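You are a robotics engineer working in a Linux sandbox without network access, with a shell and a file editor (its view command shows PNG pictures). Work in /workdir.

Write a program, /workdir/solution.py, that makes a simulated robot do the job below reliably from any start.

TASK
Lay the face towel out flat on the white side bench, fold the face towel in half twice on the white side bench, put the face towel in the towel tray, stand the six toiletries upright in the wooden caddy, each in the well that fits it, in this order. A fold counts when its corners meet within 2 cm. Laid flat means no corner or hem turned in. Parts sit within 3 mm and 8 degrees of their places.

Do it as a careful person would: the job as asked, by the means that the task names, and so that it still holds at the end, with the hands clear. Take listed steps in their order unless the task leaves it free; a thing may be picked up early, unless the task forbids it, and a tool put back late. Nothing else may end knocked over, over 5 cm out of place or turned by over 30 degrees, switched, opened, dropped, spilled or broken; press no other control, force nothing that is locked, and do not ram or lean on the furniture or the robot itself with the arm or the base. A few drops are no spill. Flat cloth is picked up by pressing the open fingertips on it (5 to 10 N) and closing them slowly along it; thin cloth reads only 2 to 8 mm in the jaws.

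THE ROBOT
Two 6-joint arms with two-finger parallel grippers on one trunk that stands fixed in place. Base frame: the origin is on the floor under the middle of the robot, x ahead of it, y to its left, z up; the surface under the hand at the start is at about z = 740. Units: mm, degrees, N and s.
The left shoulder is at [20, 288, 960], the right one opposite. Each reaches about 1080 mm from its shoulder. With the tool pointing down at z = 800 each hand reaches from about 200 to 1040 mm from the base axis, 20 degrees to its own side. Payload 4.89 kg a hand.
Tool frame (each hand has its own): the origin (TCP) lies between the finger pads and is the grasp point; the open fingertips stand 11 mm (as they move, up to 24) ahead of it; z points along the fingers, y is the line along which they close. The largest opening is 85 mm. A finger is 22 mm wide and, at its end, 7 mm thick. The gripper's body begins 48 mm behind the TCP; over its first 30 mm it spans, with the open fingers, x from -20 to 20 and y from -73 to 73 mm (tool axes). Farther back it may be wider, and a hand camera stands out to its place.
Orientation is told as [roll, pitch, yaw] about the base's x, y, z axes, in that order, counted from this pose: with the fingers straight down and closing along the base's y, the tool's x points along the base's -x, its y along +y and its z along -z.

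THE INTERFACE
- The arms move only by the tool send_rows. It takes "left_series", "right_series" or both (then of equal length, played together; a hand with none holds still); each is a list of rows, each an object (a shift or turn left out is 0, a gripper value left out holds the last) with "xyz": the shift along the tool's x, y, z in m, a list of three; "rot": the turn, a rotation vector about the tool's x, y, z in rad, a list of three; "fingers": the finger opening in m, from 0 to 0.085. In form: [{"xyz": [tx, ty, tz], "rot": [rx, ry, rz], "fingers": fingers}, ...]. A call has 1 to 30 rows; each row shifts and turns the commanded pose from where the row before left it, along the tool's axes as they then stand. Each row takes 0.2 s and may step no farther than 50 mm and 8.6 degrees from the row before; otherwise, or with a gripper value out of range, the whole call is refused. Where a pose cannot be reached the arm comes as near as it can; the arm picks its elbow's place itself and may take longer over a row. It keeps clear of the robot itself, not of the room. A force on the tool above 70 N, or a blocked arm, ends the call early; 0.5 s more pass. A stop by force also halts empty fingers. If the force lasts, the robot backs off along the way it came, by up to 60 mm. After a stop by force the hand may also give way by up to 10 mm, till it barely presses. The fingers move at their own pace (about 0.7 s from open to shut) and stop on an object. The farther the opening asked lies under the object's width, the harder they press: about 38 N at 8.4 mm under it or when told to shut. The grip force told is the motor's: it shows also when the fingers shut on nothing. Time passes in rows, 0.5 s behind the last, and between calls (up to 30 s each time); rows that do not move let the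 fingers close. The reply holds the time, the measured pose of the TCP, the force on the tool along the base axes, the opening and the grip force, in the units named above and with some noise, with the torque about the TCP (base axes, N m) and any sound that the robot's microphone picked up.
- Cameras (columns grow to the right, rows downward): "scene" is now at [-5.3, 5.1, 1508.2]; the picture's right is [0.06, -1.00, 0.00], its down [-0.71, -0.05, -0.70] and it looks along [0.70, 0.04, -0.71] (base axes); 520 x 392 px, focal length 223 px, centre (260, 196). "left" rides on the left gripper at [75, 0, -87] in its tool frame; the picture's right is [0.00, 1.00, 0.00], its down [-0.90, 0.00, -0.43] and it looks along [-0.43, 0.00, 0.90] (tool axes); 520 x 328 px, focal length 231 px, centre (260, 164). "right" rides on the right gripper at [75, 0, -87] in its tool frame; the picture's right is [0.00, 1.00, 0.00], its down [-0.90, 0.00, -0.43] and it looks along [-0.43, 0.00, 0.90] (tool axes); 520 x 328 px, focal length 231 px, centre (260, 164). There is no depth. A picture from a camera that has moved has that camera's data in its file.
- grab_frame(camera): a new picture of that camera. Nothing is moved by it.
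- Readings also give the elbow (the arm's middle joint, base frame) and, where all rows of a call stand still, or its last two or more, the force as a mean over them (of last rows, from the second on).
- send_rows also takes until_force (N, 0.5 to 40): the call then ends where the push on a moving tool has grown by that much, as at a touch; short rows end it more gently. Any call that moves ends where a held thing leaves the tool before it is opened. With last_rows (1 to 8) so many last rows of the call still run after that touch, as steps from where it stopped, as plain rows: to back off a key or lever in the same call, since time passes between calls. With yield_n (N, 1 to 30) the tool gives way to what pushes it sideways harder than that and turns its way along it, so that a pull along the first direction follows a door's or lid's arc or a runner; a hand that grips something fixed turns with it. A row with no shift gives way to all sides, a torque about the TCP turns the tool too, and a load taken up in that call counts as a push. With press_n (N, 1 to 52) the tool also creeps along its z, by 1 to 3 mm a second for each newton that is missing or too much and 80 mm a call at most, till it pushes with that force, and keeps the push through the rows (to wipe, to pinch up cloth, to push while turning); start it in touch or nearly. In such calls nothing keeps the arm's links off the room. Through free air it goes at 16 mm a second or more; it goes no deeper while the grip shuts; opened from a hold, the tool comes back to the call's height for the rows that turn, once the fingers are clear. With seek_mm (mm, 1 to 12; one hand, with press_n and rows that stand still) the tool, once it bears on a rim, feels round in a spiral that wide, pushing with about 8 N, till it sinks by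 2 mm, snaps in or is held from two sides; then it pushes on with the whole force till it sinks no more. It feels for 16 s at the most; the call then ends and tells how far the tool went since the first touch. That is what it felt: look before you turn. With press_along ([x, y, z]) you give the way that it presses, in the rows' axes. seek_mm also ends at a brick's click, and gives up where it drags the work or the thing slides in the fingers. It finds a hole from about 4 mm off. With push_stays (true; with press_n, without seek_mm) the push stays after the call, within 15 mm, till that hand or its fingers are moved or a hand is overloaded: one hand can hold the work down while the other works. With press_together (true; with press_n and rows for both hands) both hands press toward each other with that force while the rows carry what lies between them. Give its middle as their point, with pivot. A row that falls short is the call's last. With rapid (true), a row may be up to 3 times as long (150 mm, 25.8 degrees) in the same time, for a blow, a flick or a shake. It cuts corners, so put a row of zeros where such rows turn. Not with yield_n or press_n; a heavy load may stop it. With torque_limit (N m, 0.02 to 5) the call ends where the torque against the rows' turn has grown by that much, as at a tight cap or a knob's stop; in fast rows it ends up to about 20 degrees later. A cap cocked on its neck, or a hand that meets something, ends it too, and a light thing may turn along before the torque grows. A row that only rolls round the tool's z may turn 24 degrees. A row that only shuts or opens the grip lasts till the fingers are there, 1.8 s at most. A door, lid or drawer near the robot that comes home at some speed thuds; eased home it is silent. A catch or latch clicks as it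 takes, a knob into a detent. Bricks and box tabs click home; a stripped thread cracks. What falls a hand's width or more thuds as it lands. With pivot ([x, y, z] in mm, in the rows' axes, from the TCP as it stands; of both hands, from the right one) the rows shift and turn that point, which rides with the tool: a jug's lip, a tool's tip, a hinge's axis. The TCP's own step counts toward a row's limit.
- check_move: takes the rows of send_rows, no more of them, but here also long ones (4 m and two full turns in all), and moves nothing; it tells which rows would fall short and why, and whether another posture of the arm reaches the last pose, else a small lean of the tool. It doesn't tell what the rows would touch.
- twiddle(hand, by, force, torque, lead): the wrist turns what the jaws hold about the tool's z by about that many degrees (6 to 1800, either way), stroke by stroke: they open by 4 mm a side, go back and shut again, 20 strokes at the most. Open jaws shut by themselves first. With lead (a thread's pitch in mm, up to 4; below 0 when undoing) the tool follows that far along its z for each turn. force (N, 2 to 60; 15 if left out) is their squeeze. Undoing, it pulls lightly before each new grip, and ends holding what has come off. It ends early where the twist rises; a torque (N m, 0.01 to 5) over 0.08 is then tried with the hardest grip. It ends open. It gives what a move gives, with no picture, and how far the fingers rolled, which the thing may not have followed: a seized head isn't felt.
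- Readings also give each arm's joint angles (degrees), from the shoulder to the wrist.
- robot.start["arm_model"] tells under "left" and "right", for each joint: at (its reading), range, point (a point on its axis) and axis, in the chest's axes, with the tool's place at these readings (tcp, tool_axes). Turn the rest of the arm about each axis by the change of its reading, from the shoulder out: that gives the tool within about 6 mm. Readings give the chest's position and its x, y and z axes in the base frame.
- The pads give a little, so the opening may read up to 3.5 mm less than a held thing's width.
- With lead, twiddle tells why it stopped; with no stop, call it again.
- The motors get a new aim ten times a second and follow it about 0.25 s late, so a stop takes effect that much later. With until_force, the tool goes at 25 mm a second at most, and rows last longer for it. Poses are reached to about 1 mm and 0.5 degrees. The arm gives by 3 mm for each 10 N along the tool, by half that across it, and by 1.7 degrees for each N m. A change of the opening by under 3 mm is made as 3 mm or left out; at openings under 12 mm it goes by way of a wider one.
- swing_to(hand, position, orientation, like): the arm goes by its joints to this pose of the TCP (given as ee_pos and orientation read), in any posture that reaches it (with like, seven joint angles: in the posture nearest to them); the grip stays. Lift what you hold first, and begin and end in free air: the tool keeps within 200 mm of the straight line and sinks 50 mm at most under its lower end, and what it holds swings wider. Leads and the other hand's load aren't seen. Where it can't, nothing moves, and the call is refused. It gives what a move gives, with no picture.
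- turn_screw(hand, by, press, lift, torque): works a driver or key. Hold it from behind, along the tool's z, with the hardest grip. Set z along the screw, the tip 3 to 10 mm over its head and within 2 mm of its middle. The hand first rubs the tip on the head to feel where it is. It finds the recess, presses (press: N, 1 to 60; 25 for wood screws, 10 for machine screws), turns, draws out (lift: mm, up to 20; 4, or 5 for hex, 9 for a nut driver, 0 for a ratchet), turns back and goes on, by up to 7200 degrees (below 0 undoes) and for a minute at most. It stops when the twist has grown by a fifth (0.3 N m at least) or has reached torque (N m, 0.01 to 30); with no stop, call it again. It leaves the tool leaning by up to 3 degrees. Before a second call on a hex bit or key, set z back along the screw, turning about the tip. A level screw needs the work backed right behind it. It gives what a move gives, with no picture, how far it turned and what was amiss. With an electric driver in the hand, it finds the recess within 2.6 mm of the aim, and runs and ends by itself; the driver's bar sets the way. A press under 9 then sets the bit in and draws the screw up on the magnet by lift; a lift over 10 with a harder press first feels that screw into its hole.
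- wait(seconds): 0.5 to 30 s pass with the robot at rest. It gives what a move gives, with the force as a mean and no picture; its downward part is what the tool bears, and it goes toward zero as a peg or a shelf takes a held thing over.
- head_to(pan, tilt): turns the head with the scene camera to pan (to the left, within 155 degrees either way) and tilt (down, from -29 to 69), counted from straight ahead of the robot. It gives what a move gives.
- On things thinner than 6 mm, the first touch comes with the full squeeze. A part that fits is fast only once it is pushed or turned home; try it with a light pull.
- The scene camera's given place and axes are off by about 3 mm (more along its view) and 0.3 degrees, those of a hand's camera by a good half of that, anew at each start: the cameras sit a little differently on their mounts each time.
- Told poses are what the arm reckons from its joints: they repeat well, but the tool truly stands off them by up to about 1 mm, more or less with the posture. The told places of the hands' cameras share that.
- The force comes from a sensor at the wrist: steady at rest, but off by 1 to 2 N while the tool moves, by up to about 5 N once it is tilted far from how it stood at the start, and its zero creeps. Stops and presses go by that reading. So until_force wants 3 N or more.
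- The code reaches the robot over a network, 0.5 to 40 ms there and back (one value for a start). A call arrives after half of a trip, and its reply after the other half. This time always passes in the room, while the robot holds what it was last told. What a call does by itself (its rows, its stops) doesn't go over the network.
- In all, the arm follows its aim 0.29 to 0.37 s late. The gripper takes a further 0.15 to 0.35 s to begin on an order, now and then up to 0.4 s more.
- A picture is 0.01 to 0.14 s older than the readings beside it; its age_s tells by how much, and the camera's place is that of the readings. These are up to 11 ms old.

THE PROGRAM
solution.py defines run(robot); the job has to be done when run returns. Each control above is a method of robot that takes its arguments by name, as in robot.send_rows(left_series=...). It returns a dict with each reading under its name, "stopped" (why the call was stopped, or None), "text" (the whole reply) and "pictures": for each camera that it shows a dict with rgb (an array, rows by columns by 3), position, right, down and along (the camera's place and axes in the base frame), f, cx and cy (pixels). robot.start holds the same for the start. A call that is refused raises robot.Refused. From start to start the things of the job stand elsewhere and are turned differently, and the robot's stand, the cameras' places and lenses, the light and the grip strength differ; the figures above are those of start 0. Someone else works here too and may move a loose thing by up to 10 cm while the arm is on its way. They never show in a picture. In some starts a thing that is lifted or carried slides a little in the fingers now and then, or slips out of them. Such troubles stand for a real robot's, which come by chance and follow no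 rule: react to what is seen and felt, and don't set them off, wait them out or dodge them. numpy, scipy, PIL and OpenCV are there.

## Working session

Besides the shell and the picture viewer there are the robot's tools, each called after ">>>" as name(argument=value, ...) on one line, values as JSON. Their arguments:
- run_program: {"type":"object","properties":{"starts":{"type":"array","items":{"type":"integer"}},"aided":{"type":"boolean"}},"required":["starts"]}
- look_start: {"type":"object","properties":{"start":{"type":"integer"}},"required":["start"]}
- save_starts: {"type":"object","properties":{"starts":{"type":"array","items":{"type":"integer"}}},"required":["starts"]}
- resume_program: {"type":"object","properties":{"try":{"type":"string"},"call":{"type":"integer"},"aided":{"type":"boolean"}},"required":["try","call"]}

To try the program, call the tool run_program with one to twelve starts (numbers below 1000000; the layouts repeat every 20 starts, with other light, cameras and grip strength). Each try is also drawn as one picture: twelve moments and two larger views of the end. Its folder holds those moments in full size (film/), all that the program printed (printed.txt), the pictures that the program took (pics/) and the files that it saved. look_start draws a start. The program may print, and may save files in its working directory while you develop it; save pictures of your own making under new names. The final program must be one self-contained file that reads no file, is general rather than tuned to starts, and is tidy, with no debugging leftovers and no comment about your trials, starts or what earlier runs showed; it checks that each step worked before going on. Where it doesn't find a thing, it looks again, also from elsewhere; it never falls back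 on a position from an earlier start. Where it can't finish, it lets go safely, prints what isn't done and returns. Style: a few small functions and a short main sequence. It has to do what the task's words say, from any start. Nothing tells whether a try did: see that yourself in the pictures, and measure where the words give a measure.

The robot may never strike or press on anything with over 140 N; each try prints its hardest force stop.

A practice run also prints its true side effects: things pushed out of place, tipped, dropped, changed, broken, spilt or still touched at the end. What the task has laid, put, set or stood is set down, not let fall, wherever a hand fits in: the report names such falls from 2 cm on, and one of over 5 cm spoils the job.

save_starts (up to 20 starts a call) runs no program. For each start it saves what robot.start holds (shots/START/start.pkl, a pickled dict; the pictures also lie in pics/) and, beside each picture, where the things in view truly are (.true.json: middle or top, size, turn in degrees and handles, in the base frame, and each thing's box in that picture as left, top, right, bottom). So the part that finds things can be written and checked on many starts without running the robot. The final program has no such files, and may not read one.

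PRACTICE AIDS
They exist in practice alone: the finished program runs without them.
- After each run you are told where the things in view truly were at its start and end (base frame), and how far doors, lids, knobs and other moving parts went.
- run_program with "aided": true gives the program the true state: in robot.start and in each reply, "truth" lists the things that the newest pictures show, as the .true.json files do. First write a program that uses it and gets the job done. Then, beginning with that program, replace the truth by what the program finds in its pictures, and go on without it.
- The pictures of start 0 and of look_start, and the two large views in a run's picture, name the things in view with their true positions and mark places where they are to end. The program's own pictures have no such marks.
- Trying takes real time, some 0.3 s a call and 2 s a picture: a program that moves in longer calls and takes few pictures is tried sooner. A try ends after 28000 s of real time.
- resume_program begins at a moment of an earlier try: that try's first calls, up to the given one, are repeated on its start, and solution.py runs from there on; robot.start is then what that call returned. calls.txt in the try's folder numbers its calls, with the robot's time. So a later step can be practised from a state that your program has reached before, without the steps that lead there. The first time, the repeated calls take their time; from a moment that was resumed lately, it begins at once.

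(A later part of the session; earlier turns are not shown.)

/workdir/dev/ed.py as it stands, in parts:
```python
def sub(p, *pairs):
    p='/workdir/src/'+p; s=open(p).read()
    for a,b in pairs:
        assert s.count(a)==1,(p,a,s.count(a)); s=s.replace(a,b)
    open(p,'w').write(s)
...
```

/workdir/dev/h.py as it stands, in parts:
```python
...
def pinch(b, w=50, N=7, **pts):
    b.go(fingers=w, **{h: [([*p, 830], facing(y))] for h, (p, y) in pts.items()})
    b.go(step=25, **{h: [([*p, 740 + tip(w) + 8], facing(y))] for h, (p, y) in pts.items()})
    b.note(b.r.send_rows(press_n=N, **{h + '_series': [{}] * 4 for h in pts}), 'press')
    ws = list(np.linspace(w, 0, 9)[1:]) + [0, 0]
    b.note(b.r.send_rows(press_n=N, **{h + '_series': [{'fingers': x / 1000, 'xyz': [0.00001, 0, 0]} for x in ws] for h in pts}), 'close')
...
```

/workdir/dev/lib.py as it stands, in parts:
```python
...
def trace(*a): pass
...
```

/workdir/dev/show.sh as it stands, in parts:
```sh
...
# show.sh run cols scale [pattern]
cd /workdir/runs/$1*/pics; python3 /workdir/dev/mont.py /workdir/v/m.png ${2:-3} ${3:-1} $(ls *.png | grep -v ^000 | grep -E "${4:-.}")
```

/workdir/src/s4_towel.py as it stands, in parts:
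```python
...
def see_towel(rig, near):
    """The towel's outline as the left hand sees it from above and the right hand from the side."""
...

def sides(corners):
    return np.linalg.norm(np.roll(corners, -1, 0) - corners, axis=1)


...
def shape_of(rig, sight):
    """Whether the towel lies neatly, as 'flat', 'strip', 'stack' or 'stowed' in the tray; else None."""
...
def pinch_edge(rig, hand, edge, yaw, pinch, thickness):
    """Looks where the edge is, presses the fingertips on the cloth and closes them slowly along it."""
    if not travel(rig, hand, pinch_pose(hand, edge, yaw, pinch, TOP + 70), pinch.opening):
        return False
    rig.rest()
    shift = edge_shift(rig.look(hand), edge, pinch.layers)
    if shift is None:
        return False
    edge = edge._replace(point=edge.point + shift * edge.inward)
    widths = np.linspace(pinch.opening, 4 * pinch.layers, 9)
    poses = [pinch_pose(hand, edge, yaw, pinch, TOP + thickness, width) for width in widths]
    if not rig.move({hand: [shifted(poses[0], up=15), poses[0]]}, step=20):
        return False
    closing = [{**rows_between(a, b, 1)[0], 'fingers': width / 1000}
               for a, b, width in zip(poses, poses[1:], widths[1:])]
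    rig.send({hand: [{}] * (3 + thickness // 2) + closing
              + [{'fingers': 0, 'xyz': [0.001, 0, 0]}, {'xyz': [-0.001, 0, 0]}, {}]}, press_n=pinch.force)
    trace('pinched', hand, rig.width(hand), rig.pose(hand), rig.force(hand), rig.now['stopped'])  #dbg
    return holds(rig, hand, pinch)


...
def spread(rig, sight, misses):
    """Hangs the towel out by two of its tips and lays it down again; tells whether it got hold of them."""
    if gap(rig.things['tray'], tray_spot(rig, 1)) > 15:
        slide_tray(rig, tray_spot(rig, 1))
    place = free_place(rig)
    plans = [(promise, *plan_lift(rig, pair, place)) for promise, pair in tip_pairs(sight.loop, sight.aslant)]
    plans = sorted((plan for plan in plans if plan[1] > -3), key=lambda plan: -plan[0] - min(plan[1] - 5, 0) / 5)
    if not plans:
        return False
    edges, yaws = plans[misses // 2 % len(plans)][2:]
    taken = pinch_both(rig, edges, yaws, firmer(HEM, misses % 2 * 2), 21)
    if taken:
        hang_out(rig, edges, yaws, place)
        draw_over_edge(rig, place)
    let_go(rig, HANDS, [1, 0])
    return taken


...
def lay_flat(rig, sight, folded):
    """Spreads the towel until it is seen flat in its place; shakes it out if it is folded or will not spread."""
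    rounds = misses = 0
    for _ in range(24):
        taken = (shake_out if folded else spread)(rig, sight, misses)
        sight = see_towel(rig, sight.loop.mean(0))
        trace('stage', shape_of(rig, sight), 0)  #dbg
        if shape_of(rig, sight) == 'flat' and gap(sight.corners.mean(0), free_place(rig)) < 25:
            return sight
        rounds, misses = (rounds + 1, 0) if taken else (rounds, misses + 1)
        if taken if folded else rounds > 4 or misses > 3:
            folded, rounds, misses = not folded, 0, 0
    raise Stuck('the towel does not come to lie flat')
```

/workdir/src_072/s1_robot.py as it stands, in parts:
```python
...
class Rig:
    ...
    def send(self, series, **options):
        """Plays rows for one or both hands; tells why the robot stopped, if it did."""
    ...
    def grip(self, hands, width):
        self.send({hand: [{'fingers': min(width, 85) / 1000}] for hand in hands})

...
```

```bash
cd /workdir; cat src/s6_toiletries.py src/s9_main.py; cat dev/dbg.py; cat dev/ed.py
```

```text
# ---------------------------------------------------------------- the toiletries

WELL_FLOOR = 9.0
WELL_DEPTH = 13.0

# A thing in the jaws: its yaw from the tool's, its base in the camera's frame, how well that
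# explained the picture, its body in tool axes, and whether it was lying when it was taken.
Held = namedtuple('Held', 'name width twist base score load lay')


def seat(rig, name):
    """The pose of a toiletry standing in its well."""
    caddy = rig.things['caddy']
    return upright(placed([*TOILETRIES[name].well, 0], caddy), TOP + WELL_FLOOR, caddy[5])


def grasp_pose(name, rest, width, pitch, yaw):
    """The tool's pose that holds a standing thing just above the depth of a well, or a lying one by its middle."""
    under = 9 * np.cos(np.radians(pitch)) + 11 * abs(np.sin(np.radians(pitch)))
    if lies(rest):
        point = placed([0, 0, max(0.47 * TOILETRIES[name].size[2], 21)], rest)
    else:
        point = placed([0, 0, under + (28 if name == 'toner bottle' else 19)], rest)
    floor = rest[2] + extent(name, *rest[3:5])[0][2]
    pose = upright(point, max(point[2], floor + 3 + under), yaw, pitch)
    pose[:3] -= tool_axes(pose)[:, 2] * (tip_lead(width) - 9)
    return pose


def best_grasp(rig, name, rest, width, pitch, yaws, spare):
    """The yaw with the most room to hold a thing here with the jaws this much wider, as (room, pose)."""
    points = hand_points(width + spare)
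    poses = [grasp_pose(name, rest, width, pitch, yaw) for yaw in yaws]
    rooms = [min(ease(rig, 'right', p, points, [name]), reach_left('right', shifted(p, up=80)) + 5, 9)
             - abs(p[5]) / 100 for p in poses]
    return max(rooms), poses[int(np.argmax(rooms))]


def standing_yaws(name, rest, width):
    """The yaws of the tool that shut it across this width of a standing thing."""
    model = TOILETRIES[name]
    if not model.symmetry:
        return np.arange(-150, 151, 15)
    return wrap(rest[5] + 90 * (width > model.size[1] + 9) + np.arange(0, 360, model.symmetry))


def plan(rig, name):
    """How to take a toiletry, as (room, width, pose): so that it can go into its well, or else be stood up."""
    rest, sizes, options = rig.things[name], TOILETRIES[name].size, []
    if lies(rest):
        width, axis = sizes[0] if rest[3] else sizes[1], heading(turn(rest)[:, 2])
        for pitch, flips in ((55, [0]), (-35, [180]), (0, [0, 180])):
            room, pick = best_grasp(rig, name, rest, width, pitch, wrap(axis + np.array(flips)), 14)
            options.append((room - 3 * (pitch == 0), width, pick))
    else:
        well = seat(rig, name)
        for width, pitch in itertools.product(set(sizes[:2]), (0, -8, 8, -16, 16, -24, 24, -32, 32)):
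            room, pick = best_grasp(rig, name, rest, width, pitch, standing_yaws(name, rest, width), 14)
            room = min(room, best_grasp(rig, name, well, width, pitch, standing_yaws(name, well, width), 8)[0])
            options.append((room - abs(pitch) / 8 - (width > sizes[1]), width, pick))
    return max(options, key=lambda option: option[0])


def best_order(rig, loose):
    """The order of the loose toiletries that leaves the hand the most room at its tightest step."""
    @functools.lru_cache(None)
    def search(left):
        scene = copy.copy(rig)
        scene.things = {**rig.things, **{name: seat(rig, name) for name in loose if name not in left}}
        best = (-np.inf, ()) if left else (4, ())
        for name in left:
            room = plan(scene, name)[0] if best[0] < 4 else -np.inf
            if room > best[0]:
                later, order = search(tuple(other for other in left if other != name))
                best = max(best, (min(room, later), (name, *order)))
        return best
    loose = sorted(loose, key=lambda name: not lies(rig.things[name]))
    trace('order', search(tuple(loose)), search.cache_info().currsize)  #dbg
    return search(tuple(loose))[1]


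def move_caddy(rig, pose, seated):
    rig.things['caddy'] = pose
    rig.things.update({name: seat(rig, name) for name in seated})


def toiletry_bodies(rig, leave_out=None):
    return [body(name, pose) for name, pose in rig.things.items() if name in TOILETRIES and name != leave_out]


def colour_share(view, parts, pose):
    """The share of a thing's pixels that have its colours; gold is left out, as it looks like the wood."""
    hits = []
    for colour, shape in near_first(view, parts, pose):
        points = placed(shape, pose)
        if colour != 'gold':
            hits += list(view.mask(colour)[view.paint(np.zeros_like(view.hidden), points) > view.hidden])
        view = view.without([points])
    return sum(hits) / max(len(hits), 60)


def in_well(rig, view, name):
    """Whether a toiletry is seen at its well, and fits the picture better on the well's floor than on its rim."""
    well, shares, scores = seat(rig, name), [], []
    view = view.without([b for b in toiletry_bodies(rig, name) if gap(b.mean(0), view.eye) < gap(well, view.eye)])
    for rise in (0, WELL_DEPTH):
        parts = [(colour, np.maximum(shape + [0, 0, rise], [-99, -99, WELL_DEPTH]))
                 for colour, shape in TOILETRIES[name].parts]
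        pose, agreed = fit([view], parts, well, (0, 1), (3, 2, 2))
        shares.append(colour_share(view, parts, pose))
        scores.append(agreed * shares[-1])
    trace('inwell', name, shares, scores, item_truth(rig, name))  #dbg
    return shares[0] > 0.42 and scores[0] > scores[1]


def look_round(rig, seated, held=None):
    """Notes the toiletries that are seen in their wells, and renews the loose ones and the caddy."""
    rig.rest()
    tool = rig.pose('right')
    view = rig.look('right').without([held.load @ tool_axes(tool).T + tool[:3]] if held else [])
    seated += [name for name in TOILETRIES if name in rig.things and name not in seated
               and gap(rig.things[name], seat(rig, name)) < 15 and in_well(rig, view, name)]
    update(rig, [view], [name for name in TOILETRIES if name not in [*seated, held and held.name]])
    update(rig, [view.without(toiletry_bodies(rig))], ['caddy'], forget=not held)
    if 'caddy' in rig.things:
        move_caddy(rig, rig.things['caddy'], seated)


def holding(rig):
    return rig.width('right') > 8


def release(rig, opening):
    rig.grip(['right'], opening)
    rig.move({'right': [shifted(rig.pose('right'), up=75)]}, step=25)


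def take_hold(rig, name, width):
    """Shuts the jaws on a thing and sees just how it sits in them; None if they missed it."""
    rig.grip(['right'], 0)
    trace('gripped', name, rig.width('right'))  #dbg
    if abs(rig.width('right') - width + 0.5) > 3:
        return None
    rig.rest()
    view, tool, rest = rig.look('right'), rig.pose('right'), rig.things.pop(name)
    twist = 90 * round((rest[5] - tool[5]) / 90)
    pose, agreed = fit([view], TOILETRIES[name].parts, np.r_[rest[:5], tool[5] + twist], (0, 1))
    score = agreed * match(view, TOILETRIES[name].parts, pose, 1)[1]
    trace('held', name, (pose[:3] - tool[:3]) @ tool_axes(tool), agreed, score, pose[:2] - rest[:2])  #dbg
    return Held(name, rig.width('right'), twist, view.axes @ (pose[:3] - view.eye), score,
                (body(name, pose) - tool[:3]) @ tool_axes(tool), lies(rest))


def pick_up(rig, name, seated):
    """Looks at a toiletry from close above and grips it, if it is still where it was and there is room."""
    room, width, pick = plan(rig, name)
    before = rig.things[name]
    trace('plan', name, room, width, pick)  #dbg
    arrived = travel(rig, 'right', shifted(pick, up=75), width + 14)
    look_round(rig, seated)
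    moved = abs(rig.things.get(name, np.inf) - before).max() > 8
    if moved or name in seated or 'caddy' not in rig.things or not arrived:
        return None
    pick = grasp_pose(name, rig.things[name], width, pick[4], pick[5] + rig.things[name][5] - before[5])
    if ease(rig, 'right', pick, hand_points(width + 14), [name]) < min(room - 3, 3):
        return None
    held = rig.move({'right': [shifted(pick, up=75), pick]}, step=5, until_force=6) and take_hold(rig, name, width)
    if not held:
        release(rig, width + 14)
    return held


def carry(rig, held, goal):
    """Takes the held thing over a goal and lowers it there by feel; tells whether it is still in the jaws."""
    if travel(rig, 'right', shifted(goal, up=SLIDE + 5), load=held.load):
        rig.move({'right': [goal]}, step=5, until_force=5)
    rig.rest()
    return holding(rig)


def see_held(rig, held, view):
    """The pose of the held thing, also if it has slid down in the fingers; None if it cannot be made out."""
    base, parts = view.eye + held.base @ view.axes, TOILETRIES[held.name].parts
    pose, options = upright(base, base[2], rig.pose('right')[5] + held.twist), []
    for slide in range(0, 25, 3):
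        seen, agreed = fit([view], parts, shifted(pose, up=-slide), (2,))
        options.append((agreed * match(view, parts, seen, 1)[1] / held.score - 0.15 * (slide > 0), seen))
    score, seen = max(options, key=lambda option: option[0])
    trace('hover', held.name, rig.width('right') - held.width, seen[:3] - base, score, options[0][0])  #dbg
    return seen if score > 0.35 and abs(rig.width('right') - held.width) < 2 else None


def see_caddy(view, known):
    """The best of several fits of the caddy around its known place, since a shadow beside it can draw a fit off."""
    starts = [known, *(shifted(known, 4 * toward(known[5] + angle)) for angle in (0, 90, 180, 270))]
    return max((fit([view], MODELS['caddy'].parts, start, spans=(3, 2, 2, 2)) for start in starts),
               key=lambda option: option[1])


def lower_into_well(rig, held, goal, bearing):
    """Lowers the held thing by feel, at the goal and just beside it; tells whether it reached the well's floor."""
    for aside in ([0, 0], *(1.1 * toward(goal[5] + bearing + angle) for angle in (0, 180, 90, 270))):
        aim = shifted(goal, aside)
        for _ in range(2):
            rig.move({'right': [shifted(aim, up=WELL_DEPTH + 4)]}, step=5, until_force=5)
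            if gap(rig.pose('right'), aim) < 0.5:
                break
        rig.move({'right': [shifted(aim, up=-1.5)]}, step=2.5, until_force=4)
        trace('lowered', aside, rig.pose('right')[:3] - aim[:3], rig.force('right'))  #dbg
        if abs(rig.width('right') - held.width) > 2:
            break
        if rig.pose('right')[2] < goal[2] + 5:
            return True
    return False


def put_in_well(rig, held, seated):
    """Carries the held thing to its well, lines it up by sight and lowers it; tells whether it went in."""
    name, pitch = held.name, rig.pose('right')[4]
    for attempt in range(4):
        well = seat(rig, name)
        yaws = standing_yaws(name, well, held.width)
        hover = shifted(best_grasp(rig, name, well, held.width, pitch, yaws, 8)[1], up=WELL_DEPTH + 14)
        if not carry(rig, held, hover):
            return False
        view = rig.look('right')
        base = see_held(rig, held, view)
        if base is None:
            return False
        caddy, agreed = see_caddy(view.without([body(name, base), *toiletry_bodies(rig)]), rig.things['caddy'])
        trace('caddy', caddy - rig.things['caddy'], agreed)  #dbg
        if agreed > 0.85 - 0.05 * attempt:
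            move_caddy(rig, caddy, seated)
            well = seat(rig, name)
            twist = wrap(well[5] - base[5], 90) if TOILETRIES[name].symmetry else 0
            goal = rig.pose('right') + np.r_[well[:3] - base[:3], 0, 0, twist]
            if gap(well, base) < 8 and lower_into_well(rig, held, goal, 45 * attempt):
                rig.things[name] = well
                return True
        rig.move({'right': [hover, within_reach('right', shifted(hover, up=110))]}, step=25)
        look_round(rig, seated, held)
    return False


def free_spot(rig):
    """A place in the middle of the bench with room all round for the right hand."""
    spots = {(x, y): placed([x, y, 0], rig.bench) for x in range(-120, 61, 30) for y in range(-150, 101, 50)}
    return spots[max(spots, key=lambda local: -np.hypot(*local) / 20 + min(
        clearance(rig, spots[local][None]), reach_left('right', upright(spots[local], 800)) + 30, 130))]


def set_aside(rig, held):
    """Sets the held thing down on a free place, to take it afresh; one that lay is stood up if the tool is aslant."""
    pitch, spot = rig.pose('right')[4], free_spot(rig)
    pitch -= 90 * np.sign(pitch) * (held.lay and abs(pitch) > 20)
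    goals = [upright(spot, 0, yaw, pitch) for yaw in (-90, 90)]
    goals = [shifted(goal, up=TOP - (held.load @ tool_axes(goal)[2]).min()) for goal in goals]
    goal = max(goals, key=lambda pose: min(ease(rig, 'right', pose, hand_points(85)), 30)
               - abs(pose[5] - rig.pose('right')[5]) / 100)
    if carry(rig, held, shifted(goal, up=SLIDE)):
        rig.move({'right': [shifted(goal, up=-3)]}, step=3, until_force=4)
    trace('aside', rig.pose('right') - goal, rig.width('right'))  #dbg


def find_missing(rig, seated):
    """Looks over the bench and into the caddy for whatever is not known."""
    survey(rig, ['caddy', *(name for name in TOILETRIES if name not in seated)])
    park(rig, 'left')
    if 'caddy' in rig.things and not all(name in rig.things for name in TOILETRIES):
        rig.things.update({name: seat(rig, name) for name in TOILETRIES if name not in rig.things})
        travel(rig, 'right', overlook('right', rig.things['caddy'], 900), 85)
        look_round(rig, seated)


def fill_caddy(rig):
    """Stands the toiletries in their wells, looking for them again whenever one is not where it was."""
    seated = []
    for attempt in range(30):
        if attempt == 0 or not all(name in rig.things for name in ['caddy', *TOILETRIES]):
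            find_missing(rig, seated)
        loose = [name for name in TOILETRIES if name in rig.things and name not in seated]
        if not loose or 'caddy' not in rig.things:
            break
        if 'right' not in rig.lens_offset:
            calibrate(rig, 'right', 'caddy')
        held = pick_up(rig, best_order(rig, loose)[0], seated)
        if held:
            if (held.lay or not put_in_well(rig, held, seated)) and holding(rig):
                set_aside(rig, held)
            release(rig, held.width + 8)
            look_round(rig, seated)
    if len(seated) < len(TOILETRIES):
        raise Stuck('these are not in their wells: ' + ', '.join(name for name in TOILETRIES if name not in seated))


# ---------------------------------------------------------------- the job

def take_stock(rig):
    """Finds the bench and the things on it."""
    locate_bench(rig)
    survey(rig, list(MODELS))
    if 'tray' not in rig.things:
        raise Stuck('the tray is nowhere to be seen')
    calibrate(rig, 'left', 'tray')


def hands_clear(rig):
    """Sets down by feel whatever a hand still holds, and takes both hands away."""
    for hand in HANDS:
        if rig.now[hand + '_grip_force'] > 5:
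            rig.move({hand: [shifted(rig.pose(hand), up=TOP + 20 - rig.pose(hand)[2])]}, step=5, until_force=4)
            rig.grip([hand], rig.width(hand) + 14)
    for hand in HANDS:
        rig.move({hand: [shifted(rig.pose(hand), up=max(890 - rig.pose(hand)[2], 0))]})
        park(rig, hand)


def run(robot):
    rig = Rig(robot)
    steps = [(take_stock, 'find the things'),
             (put_towel_away, 'lay the towel flat, fold it twice and put it in the tray'),
             (fill_caddy, 'stand the toiletries in the caddy')]
    try:
        while steps:
            steps[0][0](rig)
            steps.pop(0)
    except (Stuck, robot.Refused) as reason:
        print(f'Stopped, as {reason}. Not done:', '; '.join(words for _, words in steps))
    hands_clear(rig)
    rig.look('scene'); trace('END', truth(rig))  #dbg
import pickle, time, os
_T0 = time.time(); _LOG = open('log.txt', 'w'); _N = [0]; _RIG = [None]
def _fmt(a):
    if isinstance(a, dict): return ' '.join(k[0] + _fmt(v) for k, v in a.items())
    if isinstance(a, (np.ndarray, list, tuple)): return '[' + ','.join(_fmt(x) for x in a) + ']'
    if isinstance(a, (float, np.floating)): return ('%.2f' if abs(a) < 1 else '%.1f' if abs(a) < 100 else '%.0f') % a
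    return str(a)
def trace(*a):
    r = _RIG[0]; print('%d/%d' % (r.now['clock'] if r else 0, time.time() - _T0), *[_fmt(x) for x in a], file=_LOG, flush=True)
def keep(rig, cam, pic, offset):
    _RIG[0] = rig
    pickle.dump({'pic': pic, 'offset': offset, 'bench': rig.bench, 'things': rig.things, 'truth': getattr(rig, 'truth', None), 'last': {k: v for k, v in rig.now.items() if k not in ('pictures', 'arm_model')}}, open('look_%03d_%s.pkl' % (_N[0], cam), 'wb'))
    trace('look', _N[0], cam); _N[0] += 1
def truth(rig):
    t = getattr(rig, 'truth', None) or []
    t = t.get('things', t) if isinstance(t, dict) else t
    t = next((x for x in t if x['name'] == 'face towel'), None)
    return t and str((np.array(t['own_corners']).astype(int).tolist(), t['lies_open'], int(t['top_z']))).replace(' ', '')
TRUE = {'toner bottle': 'toner bottle', 'face oil bottle': 'face oil', 'mask brush': 'mask brush', 'mask jar': 'mask jar', 'wrapped face soap': 'face soap', 'balm stick': 'balm stick', 'wooden caddy': 'caddy', 'towel tray': 'tray'}
def from_truth(rig):
    t = rig.truth; t = t.get('things', t) if isinstance(t, dict) else t
    for x in t:
        c = x.get('centre') or x.get('top')
        if x['name'] in TRUE: rig.things[TRUE[x['name']]] = upright(c, yaw=x['yaw'])
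        if x['name'] == 'white side bench': rig.bench = upright(c)
        if x['name'] == 'pink pyjama shorts': rig.bench = upright((round((c[0] + 126) / 50) * 50 - 2.5, c[1] + 606))
def resumed(robot):
    rig = Rig(robot); rig.rest(); _RIG[0] = rig
    for cam in ('scene', 'left', 'right'): rig.look(cam); from_truth(rig)
    return rig
def note(rig, text, cam='right'):
    rig.look(cam); trace('NOTE', _N[0] - 1, text, truth(rig), rig.pose('left'), rig.width('left'))

def item_truth(rig, name):
    t = getattr(rig, 'truth', None) or []
    t = t.get('things', t) if isinstance(t, dict) else t
    return next((str([x['centre'], x['yaw']]).replace('.0', '').replace(' ', '') for x in t if TRUE.get(x['name']) == name and 'centre' in x), None)
def sub(p, *pairs):
    p='/workdir/src/'+p; s=open(p).read()
    for a,b in pairs:
        assert s.count(a)==1,(p,a,s.count(a)); s=s.replace(a,b)
    open(p,'w').write(s)
def redef(p, name, text):
    """replace a top-level def"""
    import re
    p='/workdir/src/'+p; s=open(p).read()
    m=re.search(r'^def %s\(.*?(?=^\S|\Z)'%name, s, re.S|re.M) if False else None
    a=s.index('def %s('%name); m=re.search(r'\n\n\n(?=\S)|\n*\Z', s[a:]); b=a+m.start()
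    s=s[:a]+text.strip('\n')+s[b:] if text.strip() else s[:a]+s[b:].lstrip('\n')
    open(p,'w').write(s)
```

```bash
cd /workdir; cat > /tmp/e.py <<'EOF'
import sys; sys.path.insert(0,'/workdir/dev')
from ed import *
sub('s4_towel.py',
("""        sight = see_towel(rig, sight.loop.mean(0))
        trace('stage', shape_of(rig, sight), 0)  #dbg
""","""        before, sight = sight, see_towel(rig, sight.loop.mean(0))
        trace('stage', shape_of(rig, sight), 0)  #dbg
"""),
("""        rounds, misses = (rounds + 1, 0) if taken else (rounds, misses + 1)
""","""        futile = abs(area(sight.loop) / area(before.loop) - 1) < 0.04
        rounds, misses = (rounds + 1, 2 * futile) if taken else (rounds, misses + 1)
"""),
("""def sides(corners):
""","""def area(loop):
    return cv2.contourArea(loop.astype(np.float32))


def sides(corners):
"""),
("""    rig.send({hand: [{}] * (3 + thickness // 2) + closing
              + [{'fingers': 0, 'xyz': [0.001, 0, 0]}, {'xyz': [-0.001, 0, 0]}, {}]}, press_n=pinch.force)
""","""    shutting = [{'fingers': 0, 'xyz': [0.001, 0, 0]}, {'xyz': [-0.001, 0, 0]}, {}]
    if rig.send({hand: [{}] * (3 + thickness // 2) + closing + shutting}, press_n=pinch.force):
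        rig.grip([hand], 0)
"""),
('''    """Hangs the towel out by two of its tips and lays it down again; tells whether it got hold of them."""
''','''    """Hangs the towel out by two of its tips, others after two misses, and lays it down; tells whether it had them."""
'''),
)
EOF
python3 /tmp/e.py; awk 'length>120 && !/#dbg$/' src/*.py; dev/build.sh; grep -n "area" src/*.py
```

```text
1623 solution.py
src/s3_things.py:101:            area = stats[k, 4] * (np.linalg.norm(view.eye - [*xy, TOP]) / view.focal) ** 2
src/s3_things.py:102:            if 0.1 < area / (model.size[0] * model.size[1]) < 8:
src/s4_towel.py:106:def area(loop):
src/s4_towel.py:425:        futile = abs(area(sight.loop) / area(before.loop) - 1) < 0.04
```

```bash
cd /workdir; sed -i 's/            area = stats\[k, 4\]/            extent_seen = stats[k, 4]/; s/0.1 < area \/ (model.size/0.1 < extent_seen \/ (model.size/' src/s3_things.py; sed -i 's/extent_seen/patch/g' src/s3_things.py; grep -n "patch" src/s3_things.py; dev/build.sh
```

```text
89:    """Rough poses of a thing that rests with this roll and pitch, one for each patch of its colours on the bench."""
101:            patch = stats[k, 4] * (np.linalg.norm(view.eye - [*xy, TOP]) / view.focal) ** 2
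102:            if 0.1 < patch / (model.size[0] * model.size[1]) < 8:
1623 solution.py
```

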